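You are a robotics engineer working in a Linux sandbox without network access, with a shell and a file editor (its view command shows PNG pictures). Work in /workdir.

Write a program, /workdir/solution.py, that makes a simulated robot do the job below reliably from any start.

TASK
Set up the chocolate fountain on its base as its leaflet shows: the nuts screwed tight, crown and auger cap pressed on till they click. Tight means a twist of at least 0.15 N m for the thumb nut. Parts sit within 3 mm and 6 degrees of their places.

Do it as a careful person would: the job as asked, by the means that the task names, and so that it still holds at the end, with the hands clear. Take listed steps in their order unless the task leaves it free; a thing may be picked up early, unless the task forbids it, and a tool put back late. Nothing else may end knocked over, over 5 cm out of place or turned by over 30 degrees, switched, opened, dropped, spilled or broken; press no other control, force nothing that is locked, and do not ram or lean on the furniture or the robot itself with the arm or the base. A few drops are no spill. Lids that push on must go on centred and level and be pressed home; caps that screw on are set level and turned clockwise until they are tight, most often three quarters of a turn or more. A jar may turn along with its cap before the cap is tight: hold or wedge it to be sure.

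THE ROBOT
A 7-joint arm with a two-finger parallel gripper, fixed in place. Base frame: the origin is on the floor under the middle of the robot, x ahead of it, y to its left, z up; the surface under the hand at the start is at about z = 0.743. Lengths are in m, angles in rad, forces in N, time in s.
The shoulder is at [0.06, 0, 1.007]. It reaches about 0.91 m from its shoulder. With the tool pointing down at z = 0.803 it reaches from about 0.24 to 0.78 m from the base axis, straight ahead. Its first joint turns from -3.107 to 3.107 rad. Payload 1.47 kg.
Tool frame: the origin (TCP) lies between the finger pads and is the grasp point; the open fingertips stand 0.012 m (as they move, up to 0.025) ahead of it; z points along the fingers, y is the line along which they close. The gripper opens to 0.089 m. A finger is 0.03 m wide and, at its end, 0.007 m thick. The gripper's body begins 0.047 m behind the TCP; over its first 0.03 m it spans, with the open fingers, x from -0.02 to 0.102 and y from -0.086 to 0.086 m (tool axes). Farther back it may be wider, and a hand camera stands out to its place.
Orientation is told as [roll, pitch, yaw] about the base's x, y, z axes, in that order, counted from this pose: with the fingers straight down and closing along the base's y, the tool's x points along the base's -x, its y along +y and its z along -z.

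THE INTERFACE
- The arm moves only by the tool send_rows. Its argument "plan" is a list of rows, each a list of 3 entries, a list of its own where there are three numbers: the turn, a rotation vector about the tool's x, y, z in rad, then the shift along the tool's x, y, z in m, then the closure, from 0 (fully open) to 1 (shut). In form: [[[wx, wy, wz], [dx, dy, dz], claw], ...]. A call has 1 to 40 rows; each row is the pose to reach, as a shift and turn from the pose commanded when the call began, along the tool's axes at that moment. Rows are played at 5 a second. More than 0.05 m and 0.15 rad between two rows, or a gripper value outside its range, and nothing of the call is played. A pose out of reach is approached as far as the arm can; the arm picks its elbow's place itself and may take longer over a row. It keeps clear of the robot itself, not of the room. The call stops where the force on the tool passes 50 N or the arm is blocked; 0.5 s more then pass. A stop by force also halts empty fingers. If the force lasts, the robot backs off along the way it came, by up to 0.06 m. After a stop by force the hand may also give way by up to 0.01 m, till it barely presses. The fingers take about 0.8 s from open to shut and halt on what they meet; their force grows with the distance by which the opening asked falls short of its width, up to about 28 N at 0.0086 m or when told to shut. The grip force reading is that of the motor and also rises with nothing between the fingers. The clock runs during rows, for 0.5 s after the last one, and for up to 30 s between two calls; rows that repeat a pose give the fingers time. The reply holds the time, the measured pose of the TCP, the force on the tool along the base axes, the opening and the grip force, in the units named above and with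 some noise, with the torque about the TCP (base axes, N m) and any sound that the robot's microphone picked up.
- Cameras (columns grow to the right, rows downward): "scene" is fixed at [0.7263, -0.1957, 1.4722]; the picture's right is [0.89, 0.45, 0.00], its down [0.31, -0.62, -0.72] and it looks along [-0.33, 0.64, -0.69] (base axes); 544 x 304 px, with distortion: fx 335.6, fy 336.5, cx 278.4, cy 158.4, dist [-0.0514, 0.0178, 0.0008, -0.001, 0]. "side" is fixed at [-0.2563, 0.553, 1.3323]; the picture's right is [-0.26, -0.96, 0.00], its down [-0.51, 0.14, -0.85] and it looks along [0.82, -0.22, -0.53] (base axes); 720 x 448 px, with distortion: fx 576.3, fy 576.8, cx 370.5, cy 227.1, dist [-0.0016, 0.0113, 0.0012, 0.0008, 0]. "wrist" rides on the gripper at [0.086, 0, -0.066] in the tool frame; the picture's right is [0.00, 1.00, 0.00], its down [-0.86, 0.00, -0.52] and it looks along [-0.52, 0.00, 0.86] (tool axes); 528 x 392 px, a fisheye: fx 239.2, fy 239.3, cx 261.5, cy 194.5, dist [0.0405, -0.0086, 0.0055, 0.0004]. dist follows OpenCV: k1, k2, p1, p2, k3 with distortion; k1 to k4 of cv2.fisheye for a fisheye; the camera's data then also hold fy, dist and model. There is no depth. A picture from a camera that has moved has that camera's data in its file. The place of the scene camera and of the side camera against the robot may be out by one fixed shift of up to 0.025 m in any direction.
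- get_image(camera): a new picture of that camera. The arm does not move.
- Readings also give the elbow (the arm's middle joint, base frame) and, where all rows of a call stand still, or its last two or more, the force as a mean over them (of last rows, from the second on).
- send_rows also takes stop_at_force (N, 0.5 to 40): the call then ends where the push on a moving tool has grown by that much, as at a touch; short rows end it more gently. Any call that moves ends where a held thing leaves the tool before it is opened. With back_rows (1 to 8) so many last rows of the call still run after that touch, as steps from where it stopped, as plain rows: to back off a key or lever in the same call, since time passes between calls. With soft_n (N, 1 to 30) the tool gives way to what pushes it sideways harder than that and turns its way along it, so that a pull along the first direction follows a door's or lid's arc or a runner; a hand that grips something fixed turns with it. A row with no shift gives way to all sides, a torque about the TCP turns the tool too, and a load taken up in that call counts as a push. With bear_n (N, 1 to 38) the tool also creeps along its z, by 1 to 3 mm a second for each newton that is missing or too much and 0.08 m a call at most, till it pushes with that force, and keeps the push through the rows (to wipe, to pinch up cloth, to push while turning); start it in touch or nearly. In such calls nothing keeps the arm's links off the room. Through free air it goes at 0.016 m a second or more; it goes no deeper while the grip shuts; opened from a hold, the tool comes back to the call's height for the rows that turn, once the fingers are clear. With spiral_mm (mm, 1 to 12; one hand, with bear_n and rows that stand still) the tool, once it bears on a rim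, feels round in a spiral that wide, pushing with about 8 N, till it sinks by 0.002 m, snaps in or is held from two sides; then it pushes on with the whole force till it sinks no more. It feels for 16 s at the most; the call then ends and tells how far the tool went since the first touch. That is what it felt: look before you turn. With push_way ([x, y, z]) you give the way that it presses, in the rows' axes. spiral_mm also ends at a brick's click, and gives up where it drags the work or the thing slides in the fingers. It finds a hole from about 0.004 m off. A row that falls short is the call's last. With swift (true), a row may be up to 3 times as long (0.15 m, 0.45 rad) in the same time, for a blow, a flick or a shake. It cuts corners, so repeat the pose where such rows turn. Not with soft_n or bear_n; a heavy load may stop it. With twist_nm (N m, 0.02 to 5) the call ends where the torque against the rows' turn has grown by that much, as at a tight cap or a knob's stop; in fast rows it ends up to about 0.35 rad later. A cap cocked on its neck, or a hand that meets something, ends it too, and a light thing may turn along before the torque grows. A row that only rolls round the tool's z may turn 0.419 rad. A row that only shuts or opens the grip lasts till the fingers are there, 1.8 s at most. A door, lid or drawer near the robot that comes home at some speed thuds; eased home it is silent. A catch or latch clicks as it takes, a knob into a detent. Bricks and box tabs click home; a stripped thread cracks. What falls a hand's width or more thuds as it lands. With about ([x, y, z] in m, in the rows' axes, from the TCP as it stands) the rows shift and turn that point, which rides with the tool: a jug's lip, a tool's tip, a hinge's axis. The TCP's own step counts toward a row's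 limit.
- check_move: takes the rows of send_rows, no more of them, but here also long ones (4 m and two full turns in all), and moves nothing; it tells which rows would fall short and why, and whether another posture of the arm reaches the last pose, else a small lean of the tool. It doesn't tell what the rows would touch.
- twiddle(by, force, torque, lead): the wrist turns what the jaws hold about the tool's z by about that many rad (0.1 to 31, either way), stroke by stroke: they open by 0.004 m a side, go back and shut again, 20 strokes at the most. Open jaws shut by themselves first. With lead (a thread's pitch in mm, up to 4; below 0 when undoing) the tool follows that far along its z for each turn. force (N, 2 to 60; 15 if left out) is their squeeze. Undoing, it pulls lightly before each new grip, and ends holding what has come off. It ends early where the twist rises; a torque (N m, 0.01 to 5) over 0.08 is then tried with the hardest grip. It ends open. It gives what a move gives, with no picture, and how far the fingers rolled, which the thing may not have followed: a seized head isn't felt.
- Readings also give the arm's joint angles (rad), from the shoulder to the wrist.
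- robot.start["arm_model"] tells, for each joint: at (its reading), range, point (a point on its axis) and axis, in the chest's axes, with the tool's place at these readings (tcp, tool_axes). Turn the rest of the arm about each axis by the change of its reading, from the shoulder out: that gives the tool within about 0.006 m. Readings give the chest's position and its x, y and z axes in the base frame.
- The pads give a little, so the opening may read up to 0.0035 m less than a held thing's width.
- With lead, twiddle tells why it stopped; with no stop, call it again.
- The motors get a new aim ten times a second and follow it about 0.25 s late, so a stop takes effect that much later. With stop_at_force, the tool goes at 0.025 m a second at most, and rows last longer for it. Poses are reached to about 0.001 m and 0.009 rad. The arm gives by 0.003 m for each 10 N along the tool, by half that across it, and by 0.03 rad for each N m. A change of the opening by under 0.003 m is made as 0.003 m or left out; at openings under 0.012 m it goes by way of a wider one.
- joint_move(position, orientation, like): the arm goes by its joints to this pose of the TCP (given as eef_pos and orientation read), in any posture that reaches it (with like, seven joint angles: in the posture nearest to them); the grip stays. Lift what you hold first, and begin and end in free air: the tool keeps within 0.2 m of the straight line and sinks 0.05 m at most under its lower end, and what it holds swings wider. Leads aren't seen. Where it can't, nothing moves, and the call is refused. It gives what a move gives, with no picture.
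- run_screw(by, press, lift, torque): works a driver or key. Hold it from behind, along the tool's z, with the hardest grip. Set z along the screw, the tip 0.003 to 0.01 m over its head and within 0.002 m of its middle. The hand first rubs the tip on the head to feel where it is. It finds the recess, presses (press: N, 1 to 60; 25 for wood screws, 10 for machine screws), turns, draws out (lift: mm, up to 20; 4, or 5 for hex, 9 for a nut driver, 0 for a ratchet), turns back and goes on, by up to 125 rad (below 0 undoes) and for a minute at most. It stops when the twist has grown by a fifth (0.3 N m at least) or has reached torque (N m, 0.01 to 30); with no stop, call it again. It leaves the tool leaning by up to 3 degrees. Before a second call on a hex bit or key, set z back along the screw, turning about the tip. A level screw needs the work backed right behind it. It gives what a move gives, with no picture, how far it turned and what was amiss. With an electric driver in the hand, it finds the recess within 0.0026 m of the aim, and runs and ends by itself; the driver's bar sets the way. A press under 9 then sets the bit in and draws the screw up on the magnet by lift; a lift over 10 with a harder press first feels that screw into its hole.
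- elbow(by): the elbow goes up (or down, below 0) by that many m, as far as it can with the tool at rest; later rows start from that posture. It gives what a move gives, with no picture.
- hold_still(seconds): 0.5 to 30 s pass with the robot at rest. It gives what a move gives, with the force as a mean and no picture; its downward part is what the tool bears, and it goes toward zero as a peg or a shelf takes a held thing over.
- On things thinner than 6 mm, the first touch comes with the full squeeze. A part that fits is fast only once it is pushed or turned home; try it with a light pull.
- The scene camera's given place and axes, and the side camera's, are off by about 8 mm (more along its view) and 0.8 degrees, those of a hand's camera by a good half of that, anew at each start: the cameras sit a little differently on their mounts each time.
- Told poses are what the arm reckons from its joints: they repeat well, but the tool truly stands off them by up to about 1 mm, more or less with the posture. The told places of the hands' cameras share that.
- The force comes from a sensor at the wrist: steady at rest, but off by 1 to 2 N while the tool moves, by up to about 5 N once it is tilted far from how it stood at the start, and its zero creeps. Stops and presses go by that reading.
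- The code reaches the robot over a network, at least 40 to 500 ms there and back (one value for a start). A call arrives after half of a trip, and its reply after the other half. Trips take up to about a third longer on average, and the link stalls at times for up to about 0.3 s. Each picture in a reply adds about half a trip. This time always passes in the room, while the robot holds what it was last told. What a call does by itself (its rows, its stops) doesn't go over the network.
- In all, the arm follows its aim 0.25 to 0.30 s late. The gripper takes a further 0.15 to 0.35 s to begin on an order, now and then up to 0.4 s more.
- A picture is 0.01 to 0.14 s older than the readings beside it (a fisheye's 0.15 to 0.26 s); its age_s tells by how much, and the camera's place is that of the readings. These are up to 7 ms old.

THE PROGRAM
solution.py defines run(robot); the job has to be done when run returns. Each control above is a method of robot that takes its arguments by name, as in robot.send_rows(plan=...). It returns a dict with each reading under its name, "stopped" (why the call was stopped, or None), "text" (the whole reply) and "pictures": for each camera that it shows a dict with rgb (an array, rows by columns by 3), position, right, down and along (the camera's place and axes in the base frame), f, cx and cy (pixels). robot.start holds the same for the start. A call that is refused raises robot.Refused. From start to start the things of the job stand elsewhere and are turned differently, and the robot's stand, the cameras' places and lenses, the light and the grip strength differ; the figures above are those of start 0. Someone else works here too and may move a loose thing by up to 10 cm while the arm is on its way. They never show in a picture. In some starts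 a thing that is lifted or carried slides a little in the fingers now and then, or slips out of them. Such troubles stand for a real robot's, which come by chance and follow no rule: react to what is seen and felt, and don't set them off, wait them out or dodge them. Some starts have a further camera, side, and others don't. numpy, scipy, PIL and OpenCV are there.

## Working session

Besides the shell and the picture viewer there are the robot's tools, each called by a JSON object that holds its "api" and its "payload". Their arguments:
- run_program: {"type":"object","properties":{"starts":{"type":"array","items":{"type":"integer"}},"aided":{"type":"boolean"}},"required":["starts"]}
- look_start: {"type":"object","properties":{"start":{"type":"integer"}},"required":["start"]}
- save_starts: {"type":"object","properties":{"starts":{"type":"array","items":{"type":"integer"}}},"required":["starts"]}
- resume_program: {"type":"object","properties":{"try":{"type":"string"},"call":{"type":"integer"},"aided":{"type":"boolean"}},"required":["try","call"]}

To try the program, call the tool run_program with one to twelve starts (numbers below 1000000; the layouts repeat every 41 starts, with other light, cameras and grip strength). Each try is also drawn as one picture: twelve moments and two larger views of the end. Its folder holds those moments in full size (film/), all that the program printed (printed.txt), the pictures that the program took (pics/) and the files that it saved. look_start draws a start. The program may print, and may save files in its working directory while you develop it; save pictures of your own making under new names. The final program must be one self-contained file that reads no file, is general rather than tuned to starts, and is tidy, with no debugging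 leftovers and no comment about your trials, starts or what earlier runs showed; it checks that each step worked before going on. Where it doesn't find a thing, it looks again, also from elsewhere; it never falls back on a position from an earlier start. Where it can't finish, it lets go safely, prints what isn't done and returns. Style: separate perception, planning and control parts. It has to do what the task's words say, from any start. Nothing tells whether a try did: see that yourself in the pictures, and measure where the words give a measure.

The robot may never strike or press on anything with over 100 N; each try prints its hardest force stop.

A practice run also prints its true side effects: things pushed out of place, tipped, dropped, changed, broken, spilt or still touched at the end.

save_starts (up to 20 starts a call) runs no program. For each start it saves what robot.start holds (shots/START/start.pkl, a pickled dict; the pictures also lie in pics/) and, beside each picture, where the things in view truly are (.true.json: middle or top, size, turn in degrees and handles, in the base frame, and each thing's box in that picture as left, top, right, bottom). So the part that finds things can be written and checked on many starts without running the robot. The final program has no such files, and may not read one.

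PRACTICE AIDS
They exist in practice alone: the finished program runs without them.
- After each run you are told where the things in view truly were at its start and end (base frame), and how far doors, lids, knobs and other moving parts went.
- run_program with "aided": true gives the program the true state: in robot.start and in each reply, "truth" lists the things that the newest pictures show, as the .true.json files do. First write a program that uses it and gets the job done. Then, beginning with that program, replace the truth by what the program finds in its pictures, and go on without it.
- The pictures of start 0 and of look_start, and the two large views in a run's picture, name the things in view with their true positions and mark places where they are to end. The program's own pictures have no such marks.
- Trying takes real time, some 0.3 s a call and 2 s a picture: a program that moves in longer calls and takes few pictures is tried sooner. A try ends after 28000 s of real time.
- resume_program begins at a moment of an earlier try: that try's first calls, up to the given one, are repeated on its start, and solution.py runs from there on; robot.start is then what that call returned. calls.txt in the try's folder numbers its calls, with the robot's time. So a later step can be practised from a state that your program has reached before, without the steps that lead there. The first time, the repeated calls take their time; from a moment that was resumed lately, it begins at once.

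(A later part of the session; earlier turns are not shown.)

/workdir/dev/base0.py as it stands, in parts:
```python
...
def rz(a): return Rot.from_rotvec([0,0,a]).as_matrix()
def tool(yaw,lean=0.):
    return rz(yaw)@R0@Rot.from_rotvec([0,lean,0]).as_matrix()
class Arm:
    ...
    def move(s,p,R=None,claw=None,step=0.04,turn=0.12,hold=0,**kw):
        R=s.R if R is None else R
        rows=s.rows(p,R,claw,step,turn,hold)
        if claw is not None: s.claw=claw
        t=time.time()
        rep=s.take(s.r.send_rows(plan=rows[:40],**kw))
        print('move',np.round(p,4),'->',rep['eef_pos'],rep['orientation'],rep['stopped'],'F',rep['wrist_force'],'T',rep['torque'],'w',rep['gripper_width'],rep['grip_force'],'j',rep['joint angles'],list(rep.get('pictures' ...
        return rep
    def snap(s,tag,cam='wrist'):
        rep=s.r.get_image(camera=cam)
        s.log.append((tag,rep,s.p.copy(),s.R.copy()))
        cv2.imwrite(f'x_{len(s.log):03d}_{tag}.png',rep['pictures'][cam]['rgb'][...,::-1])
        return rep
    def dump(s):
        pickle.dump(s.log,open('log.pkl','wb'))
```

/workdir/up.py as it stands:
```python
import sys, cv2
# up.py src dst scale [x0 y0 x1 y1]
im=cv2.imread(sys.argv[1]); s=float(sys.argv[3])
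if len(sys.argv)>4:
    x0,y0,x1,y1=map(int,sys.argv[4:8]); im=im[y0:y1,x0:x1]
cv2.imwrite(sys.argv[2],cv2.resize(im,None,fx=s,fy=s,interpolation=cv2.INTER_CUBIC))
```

View /workdir/runs/004_start0/film.png

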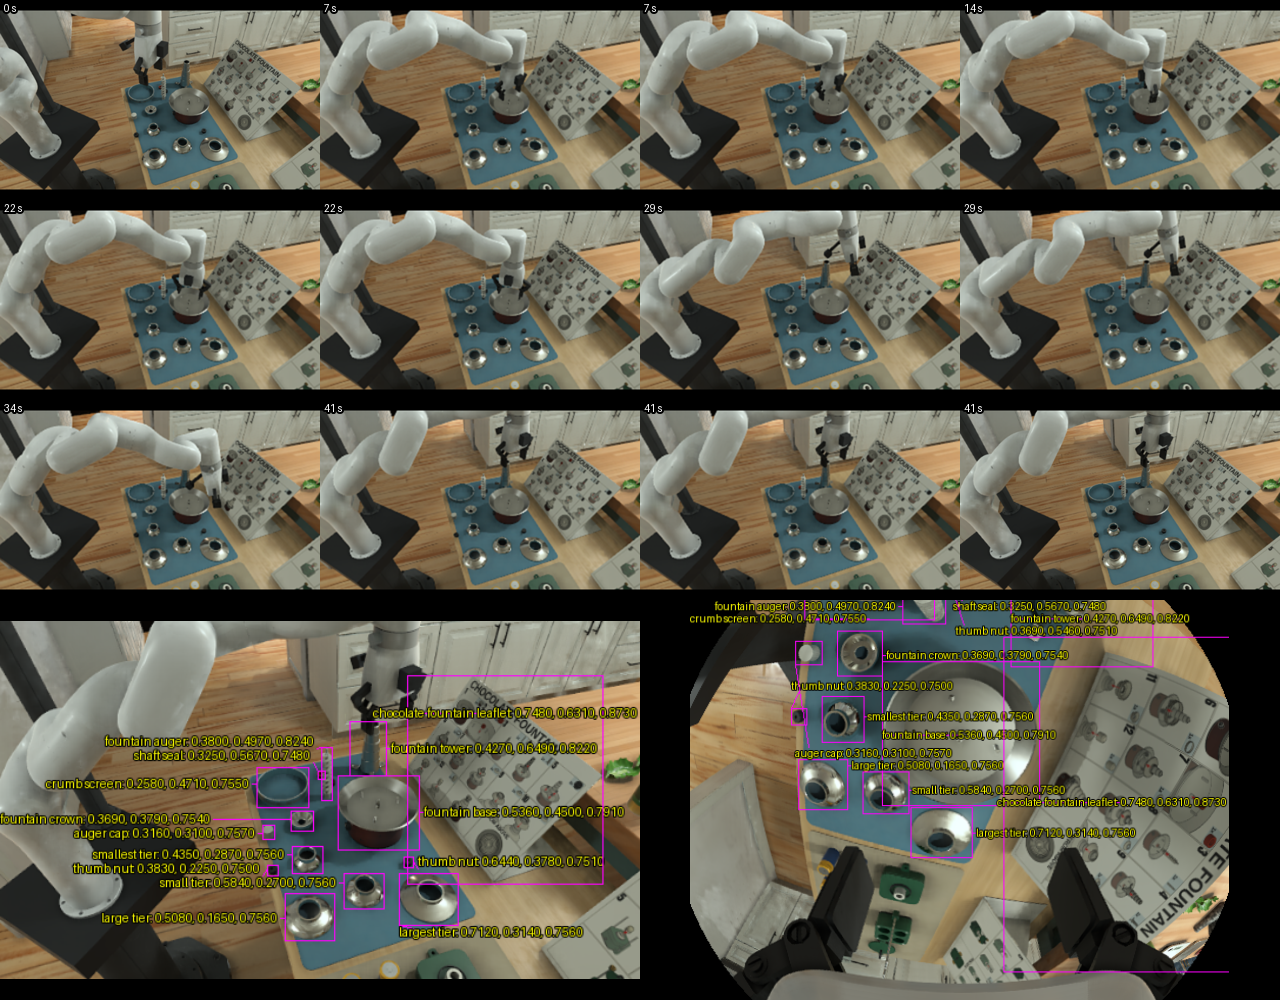

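```bash
cd /workdir; cat > mont.py <<'E'
import sys, cv2, numpy as np
# mont.py out cols scale [crop=x0,y0,x1,y1] [rot] files...
out,cols,s=sys.argv[1],int(sys.argv[2]),float(sys.argv[3]); fs=sys.argv[4:]
crop=None; rot=False
if fs[0].startswith('crop='): crop=list(map(int,fs[0][5:].split(','))); fs=fs[1:]
if fs[0]=='rot': rot=True; fs=fs[1:]
ims=[]
for f in fs:
    im=cv2.imread(f)
    if crop: im=im[crop[1]:crop[3],crop[0]:crop[2]]
    if rot: im=im[::-1,::-1]
    im=cv2.resize(im,None,fx=s,fy=s,interpolation=cv2.INTER_CUBIC if s>=1 else cv2.INTER_AREA)
    cv2.putText(im,f.split('/')[-1][:-4][:28],(3,14),0,0.45,(0,255,255),1); ims.append(im)
H=max(i.shape[0] for i in ims); W=max(i.shape[1] for i in ims)
ims=[cv2.copyMakeBorder(i,0,H-i.shape[0],0,W-i.shape[1],0) for i in ims]
while len(ims)%cols: ims.append(ims[0]*0)
cv2.imwrite(out,np.vstack([np.hstack(ims[i:i+cols]) for i in range(0,len(ims),cols)]))
E
R=runs/004_start0; python3 mont.py tmp/a.png 2 1.5 $R/x_003* $R/x_004* $R/x_005* $R/x_007*; python3 mont.py tmp/b.png 2 1.7 rot $R/x_009* $R/x_010* $R/x_012* $R/x_013*;  python3 up.py $R/x_006_side.png tmp/c.png 2
```

```text
(no output)
```

View /workdir/tmp/a.png

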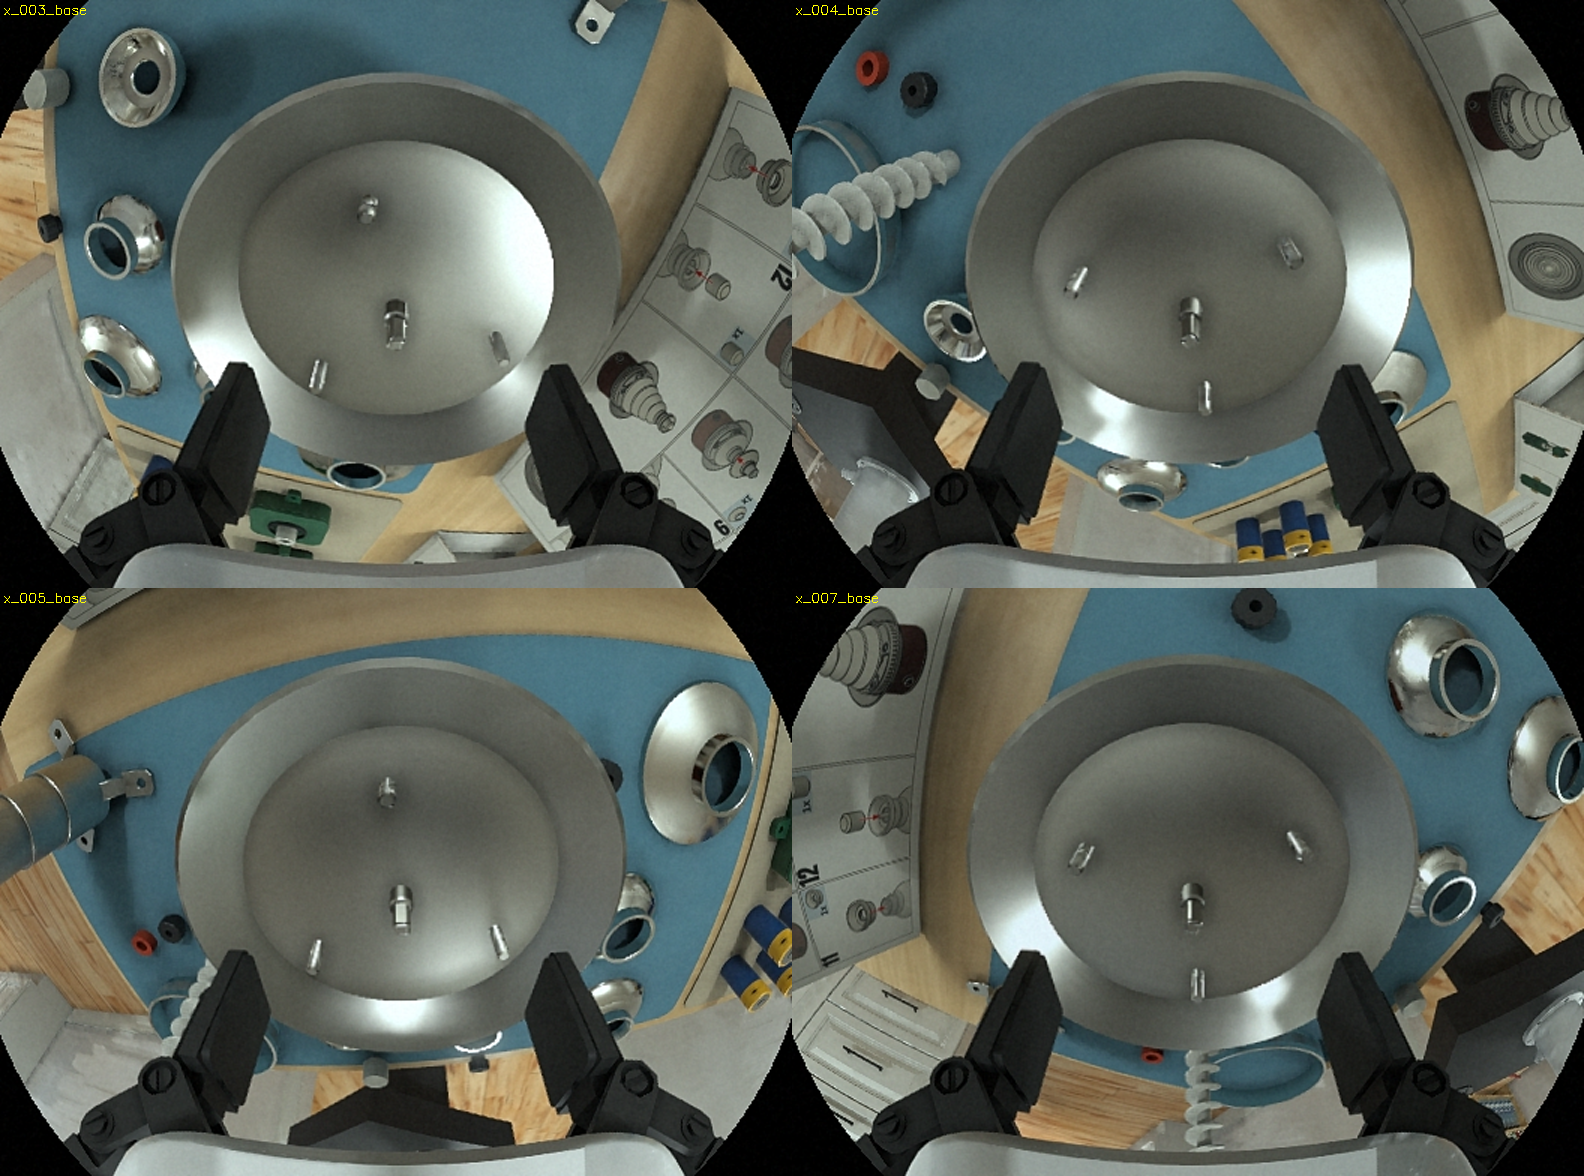

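View /workdir/tmp/b.png

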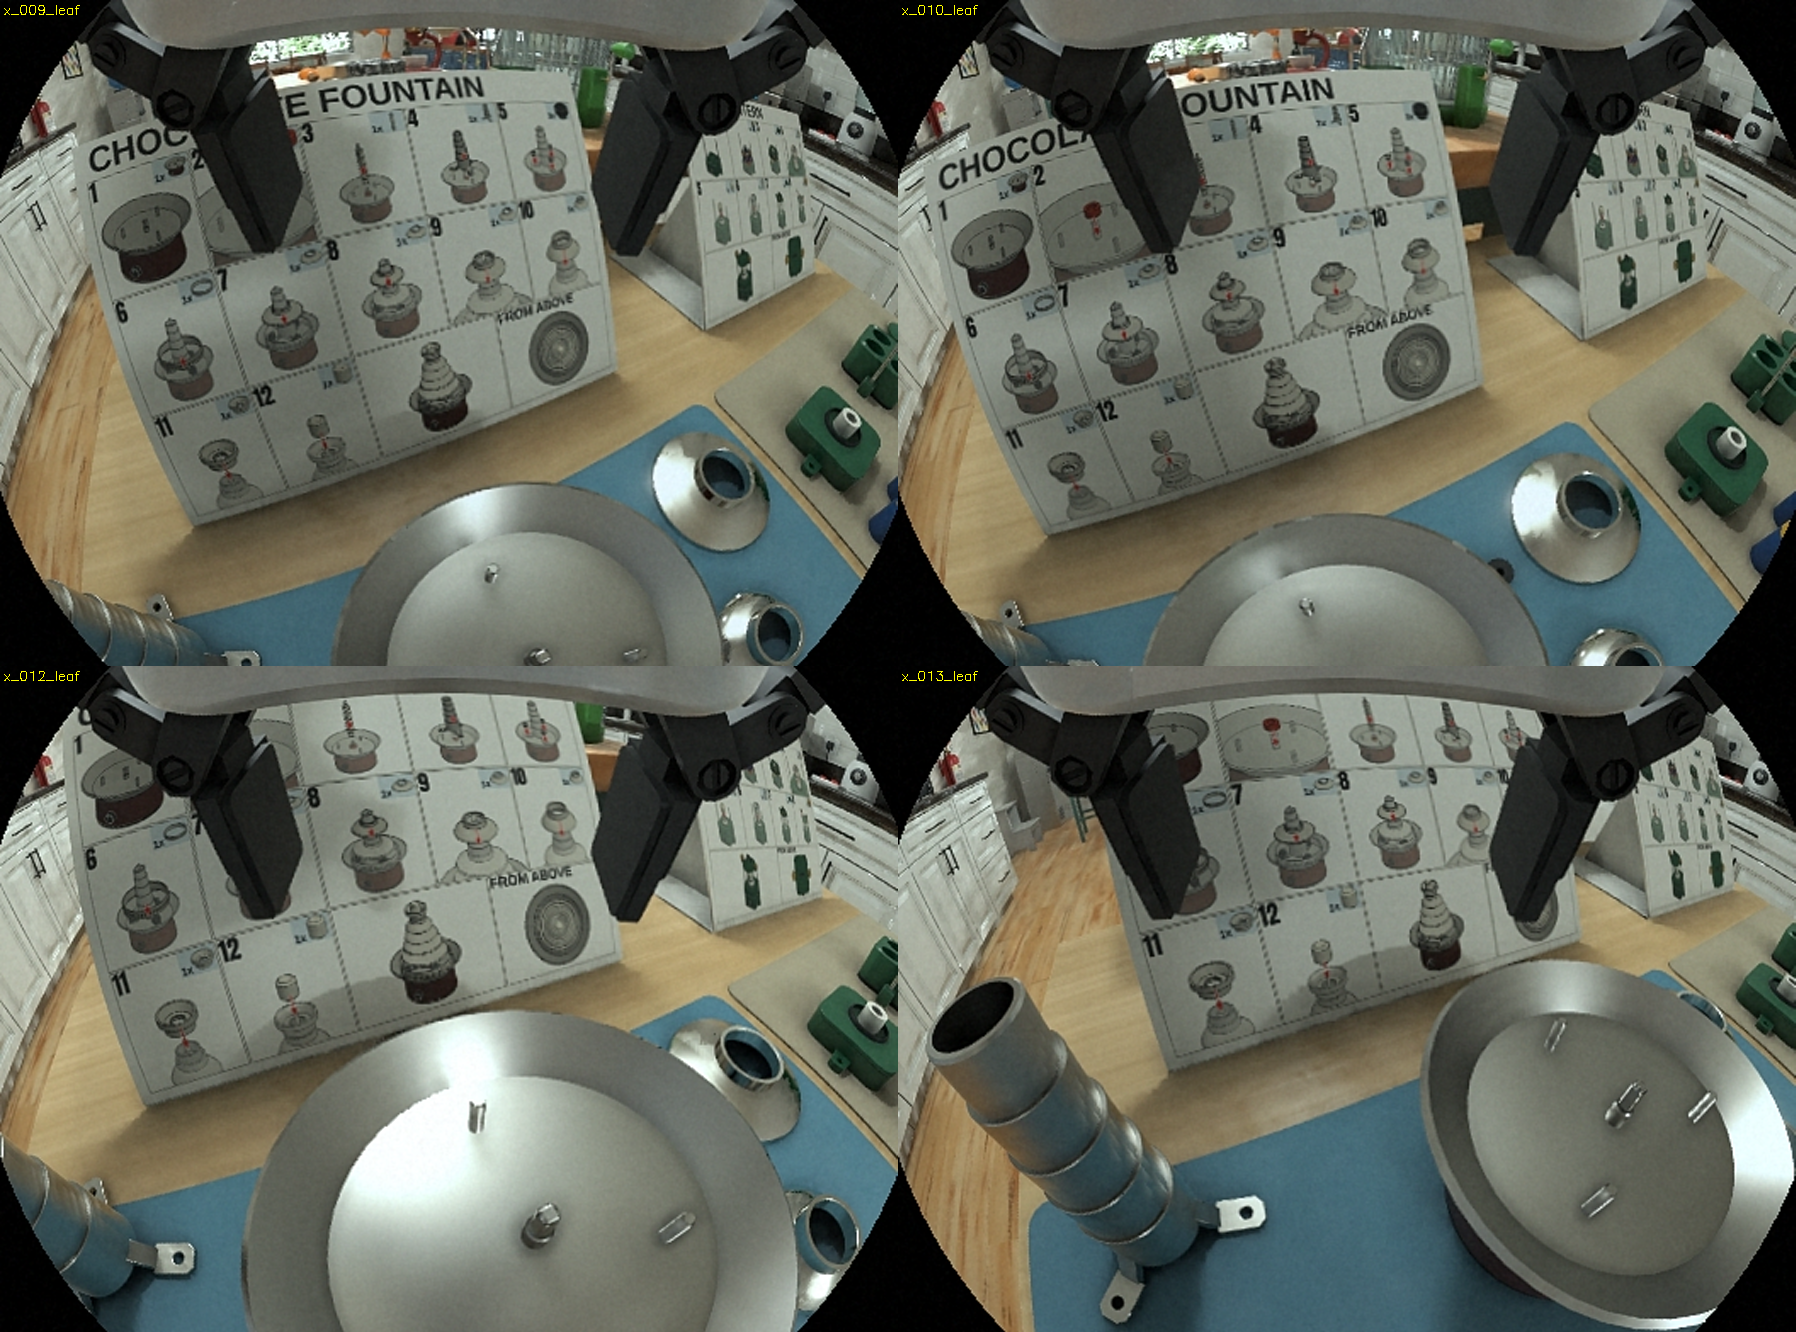

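View /workdir/tmp/c.png

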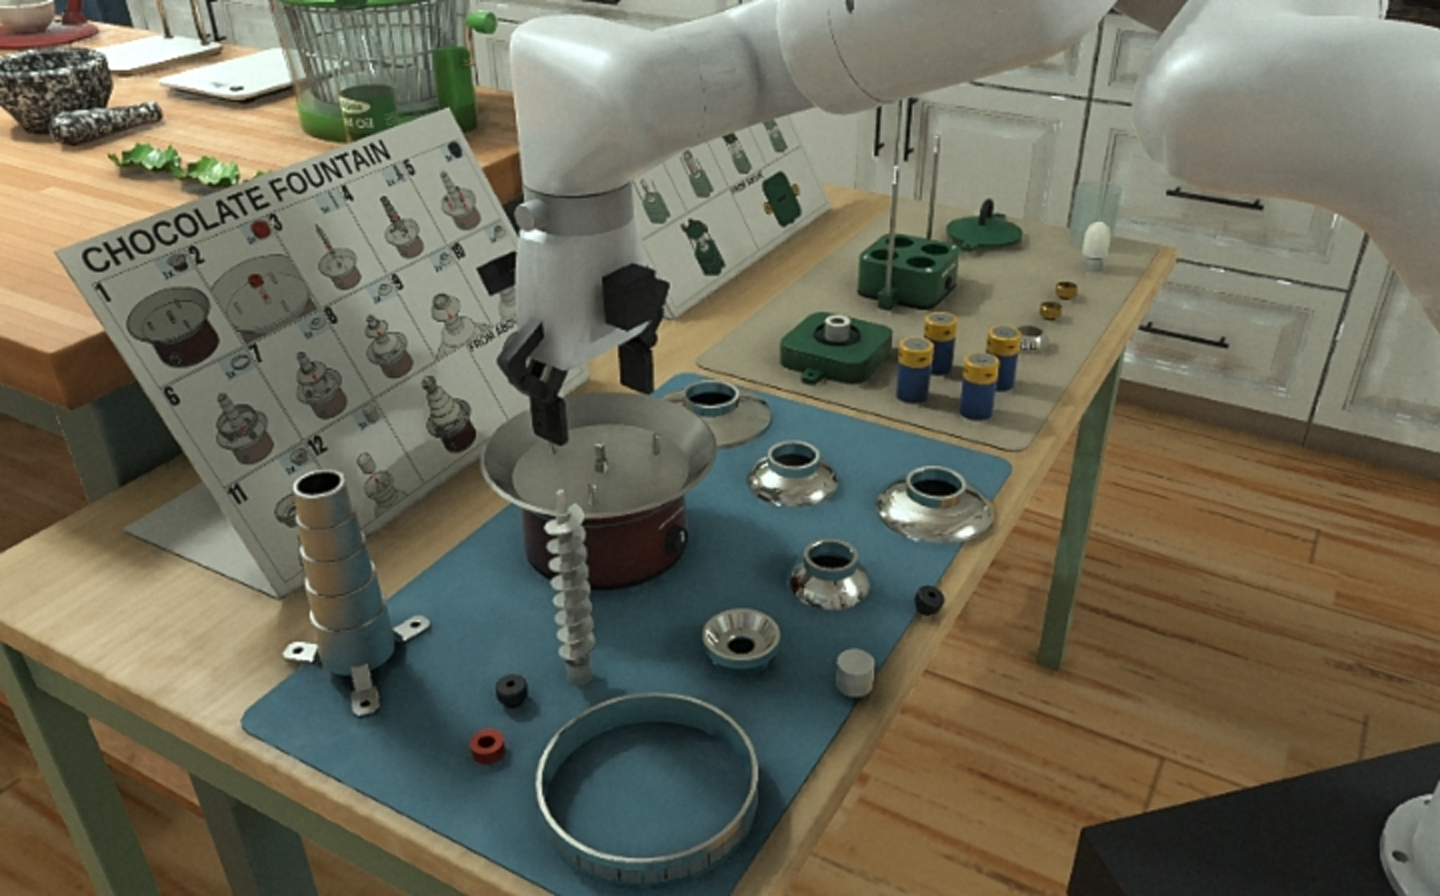

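```bash
cd /workdir; python3 - <<'E'
import json,numpy as np
for s in range(30):
    th={}
    for c in ['scene','side','wrist']:
        d=json.load(open(f'shots/{s}/pics/000_{c}.true.json'))
        for t in d['things']: th[(t['name'],tuple(t['centre']))]=t
    T={k[0]:t for k,t in th.items()}
    b=T['fountain base']; 
    rr=lambda t: round(float(np.hypot(t['centre'][0]-0.06,t['centre'][1])),3)
    print(s,'base',b['centre'][:2],b['yaw'],'r',rr(b),'az',round(np.degrees(np.arctan2(b['centre'][1],b['centre'][0]-.06))),'aug',T['fountain auger']['yaw'],'tow r',rr(T['fountain tower']),'L r',rr(T['largest tier']),'min r',min(rr(t) for t in th.values()),[(k[0],t['tilt']) for k,t in th.items() if t['tilt']])
E
cat dev/base0.py > solution.py; cat >> solution.py <<'E'
def run(robot):
    a=Arm(robot)
    T={t['name']+(str(i) if 'nut' in t['name'] else ''):t for i,t in enumerate(robot.start['truth'])}
    a.move([0.35,0.35,1.05],tool(-0.5))
    y0=np.arctan2(-0.2228,0.8163)
    for claw in (0,0.75):
        for yaw in (y0,y0-np.pi/2,y0-np.pi):
            a.move([0.13,0.45,1.02],rz(0)@Rot.from_rotvec(np.array([-0.2633,-0.9647,0])*-0.5).as_matrix()@tool(yaw),claw=claw,hold=3); a.snap('grip','side')
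    for claw in (1,0.75,0.5,0.25,0):
        a.move(a.p,claw=claw,hold=5); a.snap('fing')
    a.move([0.35,0.35,1.05],tool(-1.0))
    def look(name,yaws,z,d=0.0,lean=0):
        c=np.array(T[name]['centre'])
        for yaw in yaws:
            q=c[:2]+d*np.array([np.cos(yaw),np.sin(yaw)])
            a.move([q[0],q[1],z],tool(yaw,lean)); a.snap(name.replace(' ','_'))
    look('fountain tower',[-1.0],1.0)
    look('fountain tower',[-1.0,-2.2,-3.4],0.94,0.0)
    look('fountain tower',[-3.4,-2.2,-1.0],0.94,0.07)
    look('fountain auger',[-1.0,-2.2,-3.4],0.935,0.0)
    look('fountain auger',[-3.4,-2.2,-1.0],0.935,0.07)
    a.move([0.28,0.45,0.95],tool(-0.3))
    look('crumb screen',[-0.3,0.3],0.82,0.0)
    a.move([0.28,0.45,0.95],tool(-0.3))
    look('shaft seal',[0.5],0.95)
    look('shaft seal',[0.5],0.79)
    look('shaft seal',[0.5],0.95)
    for name in ['auger cap','fountain crown','thumb nut11','smallest tier','large tier','small tier','largest tier']:
        if name not in T: name=[k for k in T if 'nut' in k][-1]
        c=T[name]['centre']
        a.move([a.p[0],a.p[1],0.95]); a.move([c[0],c[1],0.95],tool(-0.4))
        look(name,[-0.4],0.79); look(name,[-0.4],0.80,0.03)
    a.move([a.p[0],a.p[1],0.95])
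    a.dump()
E
```

```text
0 base [0.536, 0.45] -47.0 r 0.655 az 43 aug -45.0 tow r 0.746 L r 0.724 min r 0.394 [('thumb nut', 17)]
1 base [0.61, 0.391] -47.0 r 0.675 az 35 aug -45.0 tow r 0.771 L r 0.762 min r 0.471 [('fountain tower', 2)]
2 base [0.506, 0.427] 46.0 r 0.617 az 44 aug -45.0 tow r 0.552 L r 0.667 min r 0.312 []
3 base [0.55, -0.217] -90.0 r 0.536 az -24 aug -90.0 tow r 0.487 L r 0.676 min r 0.305 [('thumb nut', 14)]
4 base [0.55, -0.107] -90.0 r 0.502 az -12 aug -90.0 tow r 0.6 L r 0.613 min r 0.295 [('fountain tower', 3)]
5 base [0.535, 0.384] -45.0 r 0.611 az 39 aug -45.0 tow r 0.612 L r 0.736 min r 0.351 []
6 base [0.571, 0.419] -45.0 r 0.661 az 39 aug -45.0 tow r 0.745 L r 0.765 min r 0.401 [('thumb nut', 14)]
7 base [0.55, -0.107] -90.0 r 0.502 az -12 aug -90.0 tow r 0.571 L r 0.658 min r 0.283 []
8 base [0.55, -0.157] -90.0 r 0.515 az -18 aug -90.0 tow r 0.508 L r 0.641 min r 0.249 [('thumb nut', 14)]
9 base [0.55, -0.207] -90.0 r 0.532 az -23 aug -90.0 tow r 0.487 L r 0.664 min r 0.305 [('thumb nut', 12)]
10 base [0.648, 0.349] -44.0 r 0.684 az 31 aug -45.0 tow r 0.736 L r 0.801 min r 0.438 [('thumb nut', 14)]
11 base [0.677, 0.313] -45.0 r 0.692 az 27 aug -45.0 tow r 0.716 L r 0.815 min r 0.472 [('shaft seal', 14)]
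12 base [0.606, 0.384] -45.0 r 0.668 az 35 aug -45.0 tow r 0.749 L r 0.772 min r 0.43 [('fountain tower', 3)]
13 base [0.5, 0.349] -45.0 r 0.562 az 38 aug -45.0 tow r 0.557 L r 0.696 min r 0.352 []
14 base [0.535, 0.455] -45.0 r 0.658 az 44 aug -45.0 tow r 0.713 L r 0.796 min r 0.39 [('largest tier', 2), ('thumb nut', 15)]
15 base [0.569, 0.361] -47.0 r 0.624 az 35 aug -45.0 tow r 0.63 L r 0.709 min r 0.347 [('shaft seal', 10)]
16 base [0.645, 0.35] -43.0 r 0.682 az 31 aug -45.0 tow r 0.661 L r 0.786 min r 0.436 [('thumb nut', 12)]
17 base [0.606, 0.384] -45.0 r 0.668 az 35 aug -45.0 tow r 0.73 L r 0.797 min r 0.398 [('shaft seal', 10), ('thumb nut', 16)]
18 base [0.537, 0.322] -43.0 r 0.576 az 34 aug -45.0 tow r 0.592 L r 0.674 min r 0.372 []
19 base [0.616, -0.259] -92.0 r 0.613 az -25 aug -90.0 tow r 0.526 L r 0.706 min r 0.308 []
20 base [0.552, -0.095] -92.0 r 0.501 az -11 aug -90.0 tow r 0.602 L r 0.626 min r 0.269 [('fountain tower', 3), ('thumb nut', 51)]
21 base [0.608, -0.054] -174.0 r 0.551 az -6 aug -90.0 tow r 0.511 L r 0.612 min r 0.254 []
22 base [0.563, 0.289] -47.0 r 0.58 az 30 aug -45.0 tow r 0.589 L r 0.701 min r 0.346 []
23 base [0.571, 0.419] -45.0 r 0.661 az 39 aug -45.0 tow r 0.713 L r 0.787 min r 0.405 [('thumb nut', 13), ('thumb nut', 13)]
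24 base [0.606, 0.384] -45.0 r 0.668 az 35 aug -45.0 tow r 0.686 L r 0.825 min r 0.412 [('thumb nut', 16), ('thumb nut', 21)]
25 base [0.544, 0.385] -43.0 r 0.618 az 39 aug -45.0 tow r 0.6 L r 0.695 min r 0.345 []
26 base [0.535, 0.313] -45.0 r 0.569 az 33 aug -45.0 tow r 0.683 L r 0.693 min r 0.352 [('fountain tower', 3)]
27 base [0.472, 0.39] -46.0 r 0.567 az 43 aug -45.0 tow r 0.654 L r 0.662 min r 0.304 []
28 base [0.55, -0.107] -90.0 r 0.502 az -12 aug -90.0 tow r 0.54 L r 0.624 min r 0.223 [('thumb nut', 14)]
29 base [0.606, 0.384] -45.0 r 0.668 az 35 aug -45.0 tow r 0.737 L r 0.793 min r 0.404 [('fountain tower', 3)]
```

{"api": "run_program", "payload": {"starts": [0], "aided": true}}

```text
start 0: the program ran to its end; ended at 155 s after 105 calls; force stops 0; side effects: none; picture: runs/005_start0/film.png
truly, at the start (base frame, m): fountain base middle [0.536, 0.45, 0.791], turned -47.0 degrees; shaft seal middle [0.325, 0.567, 0.748], turned 16.0 degrees; fountain auger middle [0.38, 0.497, 0.824], turned -45.0 degrees; fountain tower middle [0.427, 0.649, 0.822], turned 94.0 degrees; crumb screen middle [0.258, 0.471, 0.755], turned -44.0 degrees; largest tier middle [0.712, 0.314, 0.756], turned -47.0 degrees; large tier middle [0.508, 0.165, 0.756], turned -120.0 degrees; small tier middle [0.584, 0.27, 0.756], turned -42.0 degrees; smallest tier middle [0.435, 0.287, 0.756], turned -23.0 degrees; thumb nut middle [0.369, 0.546, 0.751], turned 115.0 degrees; thumb nut middle [0.644, 0.378, 0.751], turned 31.0 degrees; thumb nut middle [0.383, 0.225, 0.75], turned 119.0 degrees; fountain crown middle [0.369, 0.379, 0.754], turned 96.0 degrees; auger cap middle [0.316, 0.31, 0.757], turned -53.0 degrees; lantern cell middle [0.649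, 0.058, 0.774], turned -45.0 degrees; lantern cell middle [0.697, 0.106, 0.774], turned -45.0 degrees
truly, at the end (base frame, m): fountain base middle [0.536, 0.45, 0.791], turned -47.0 degrees; shaft seal middle [0.325, 0.567, 0.748], turned 16.0 degrees; fountain auger middle [0.379, 0.497, 0.824], turned -45.0 degrees; fountain tower middle [0.427, 0.649, 0.822], turned 94.0 degrees; crumb screen middle [0.258, 0.471, 0.755], turned -44.0 degrees; largest tier middle [0.712, 0.314, 0.756], turned -47.0 degrees; large tier middle [0.508, 0.165, 0.756], turned -120.0 degrees; small tier middle [0.584, 0.27, 0.756], turned -42.0 degrees; smallest tier middle [0.435, 0.287, 0.756], turned -23.0 degrees; thumb nut middle [0.369, 0.546, 0.751], turned 115.0 degrees; thumb nut middle [0.644, 0.378, 0.751], turned 31.0 degrees; thumb nut middle [0.383, 0.225, 0.75], turned 119.0 degrees; fountain crown middle [0.369, 0.379, 0.754], turned 96.0 degrees; auger cap middle [0.316, 0.31, 0.757], turned -53.0 degrees; battery lid middle [0.8, 0.152, 0.765], turned -45.0 degrees; lantern cell middle [0.697, 0.106, 0.774], turned -45.0 degrees
75, -0.014, 2.0, 0.005, 1.068, -2.143] [] 1.7 t 131.3
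move [0.508 0.165 0.95 ] -> [0.5083, 0.1648, 0.9506] [0.002, -0.005, -0.398] None F [-0.2, 0.0, -0.2] T [0.0, -0.02, 0.0] w 0.0888 0.1 j [0.469, 0.04, -0.117, 2.044, 0.003, 1.052, -2.393] [] 1.6 t 133.1
move [0.508 0.165 0.79 ] -> [0.5076, 0.1657, 0.79] [-0.003, -0.002, -0.398] None F [0.1, -0.2, 0.1] T [0.03, 0.01, 0.0] w 0.0888 0.1 j [0.513, 0.314, -0.157, 2.21, 0.077, 0.625, -2.443] [] 1.7 t 135.0
move [0.5356 0.1533 0.8   ] -> [0.5357, 0.1531, 0.7995] [0.003, 0.005, -0.396] None F [0.1, -0.1, -0.1] T [0.0, -0.01, 0.01] w 0.0888 0.1 j [0.463, 0.353, -0.157, 2.115, 0.094, 0.684, -2.503] [] 0.9 t 136.6
move [0.5357 0.1531 0.95  ] -> [0.5349, 0.1527, 0.9506] [0.003, 0.004, -0.398] None F [0.0, -0.1, -0.2] T [0.0, 0.0, 0.01] w 0.0888 0.1 j [0.456, 0.113, -0.152, 1.953, 0.024, 1.077, -2.452] [] 1.4 t 138.7
move [0.584 0.27  0.95 ] -> [0.5859, 0.27, 0.9495] [-0.007, 0.0, -0.401] None F [0.1, -0.3, 0.1] T [0.04, 0.01, -0.01] w 0.0888 0.0 j [0.578, 0.431, -0.126, 1.522, 0.051, 1.196, -2.297] [] 1.3 t 140.3
move [0.584 0.27  0.79 ] -> [0.5841, 0.2714, 0.7899] [0.004, 0.004, -0.398] None F [0.1, -0.2, 0.2] T [0.02, 0.0, 0.0] w 0.0888 0.1 j [0.541, 0.618, -0.075, 1.714, 0.066, 0.812, -2.309] [] 1.3 t 142.0
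move [0.6116 0.2583 0.8   ] -> [0.611, 0.2579, 0.7999] [-0.002, -0.004, -0.407] None F [-0.2, -0.2, -0.2] T [0.02, -0.04, 0.0] w 0.0888 0.1 j [0.529, 0.658, -0.11, 1.613, 0.082, 0.874, -2.346] [] 1.2 t 143.6
move [0.611  0.2579 0.95  ] -> [0.6112, 0.2571, 0.9489] [-0.002, -0.004, -0.407] None F [0.1, 0.0, 0.0] T [-0.01, 0.01, 0.01] w 0.0888 0.1 j [0.508, 0.49, -0.093, 1.433, 0.042, 1.218, -2.323] [] 2.1 t 146.5
move [0.712 0.314 0.95 ] -> [0.688, 0.3017, 0.9512] [-0.002, -0.005, -0.398] None F [-0.2, 0.1, -0.2] T [-0.02, -0.02, 0.0] w 0.0888 0.0 j [0.463, 1.091, -0.061, 0.408, 0.049, 1.641, -2.306] [] 2.0 t 148.9
move [0.712 0.314 0.79 ] -> [0.7115, 0.3148, 0.7891] [0.004, 0.002, -0.398] None F [0.0, 0.0, -0.3] T [0.0, 0.0, 0.01] w 0.0888 0.1 j [0.473, 1.292, -0.094, 0.51, 0.098, 1.344, -2.318] [] 1.8 t 150.9
move [0.7396 0.3023 0.8   ] -> [0.7127, 0.3146, 0.7903] [0.004, 0.002, -0.398] None F [0.0, -0.1, 0.0] T [0.02, 0.0, 0.0] w 0.0888 0.1 j [0.468, 1.342, -0.096, 0.41, 0.099, 1.389, -2.316] [] 1.2 t 152.6
move [0.7127 0.3146 0.95  ] -> [0.7109, 0.3132, 0.8299] [0.007, 0.0, -0.398] None F [-0.2, 0.0, 0.1] T [-0.01, -0.02, 0.0] w 0.0888 0.0 j [0.464, 1.299, -0.087, 0.38, 0.089, 1.461, -2.313] [] 1.4 t 154.6
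```

```bash
cd /workdir; R=runs/005_start0; ls $R | tr '\n' ' '; python3 mont.py tmp/a.png 3 1.4 crop=180,0,560,380 $R/x_00[1-6]*; python3 mont.py tmp/b.png 3 1.1 $R/x_01[3-9]* $R/x_02[0-4]*; python3 mont.py tmp/c.png 4 2.2 crop=175,150,355,330 $R/x_02[7-9]* $R/x_03* $R/x_04*
```

```text
calls.txt film film.png log.pkl pics printed.txt solution.py x_001_grip.png x_002_grip.png x_003_grip.png x_004_grip.png x_005_grip.png x_006_grip.png x_007_fing.png x_008_fing.png x_009_fing.png x_010_fing.png x_011_fing.png x_012_fountain_tower.png x_013_fountain_tower.png x_014_fountain_tower.png x_015_fountain_tower.png x_016_fountain_tower.png x_017_fountain_tower.png x_018_fountain_tower.png x_019_fountain_auger.png x_020_fountain_auger.png x_021_fountain_auger.png x_022_fountain_auger.png x_023_fountain_auger.png x_024_fountain_auger.png x_025_crumb_screen.png x_026_crumb_screen.png x_027_shaft_seal.png x_028_shaft_seal.png x_029_shaft_seal.png x_030_auger_cap.png x_031_auger_cap.png x_032_fountain_crown.png x_033_fountain_crown.png x_034_thumb_nut11.png x_035_thumb_nut11.png x_036_smallest_tier.png x_037_smallest_tier.png x_038_large_tier.png x_039_large_tier.png x_040_small_tier.png x_041_small_tier.png x_042_largest_tier.png x_043_largest_tier.png 
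```

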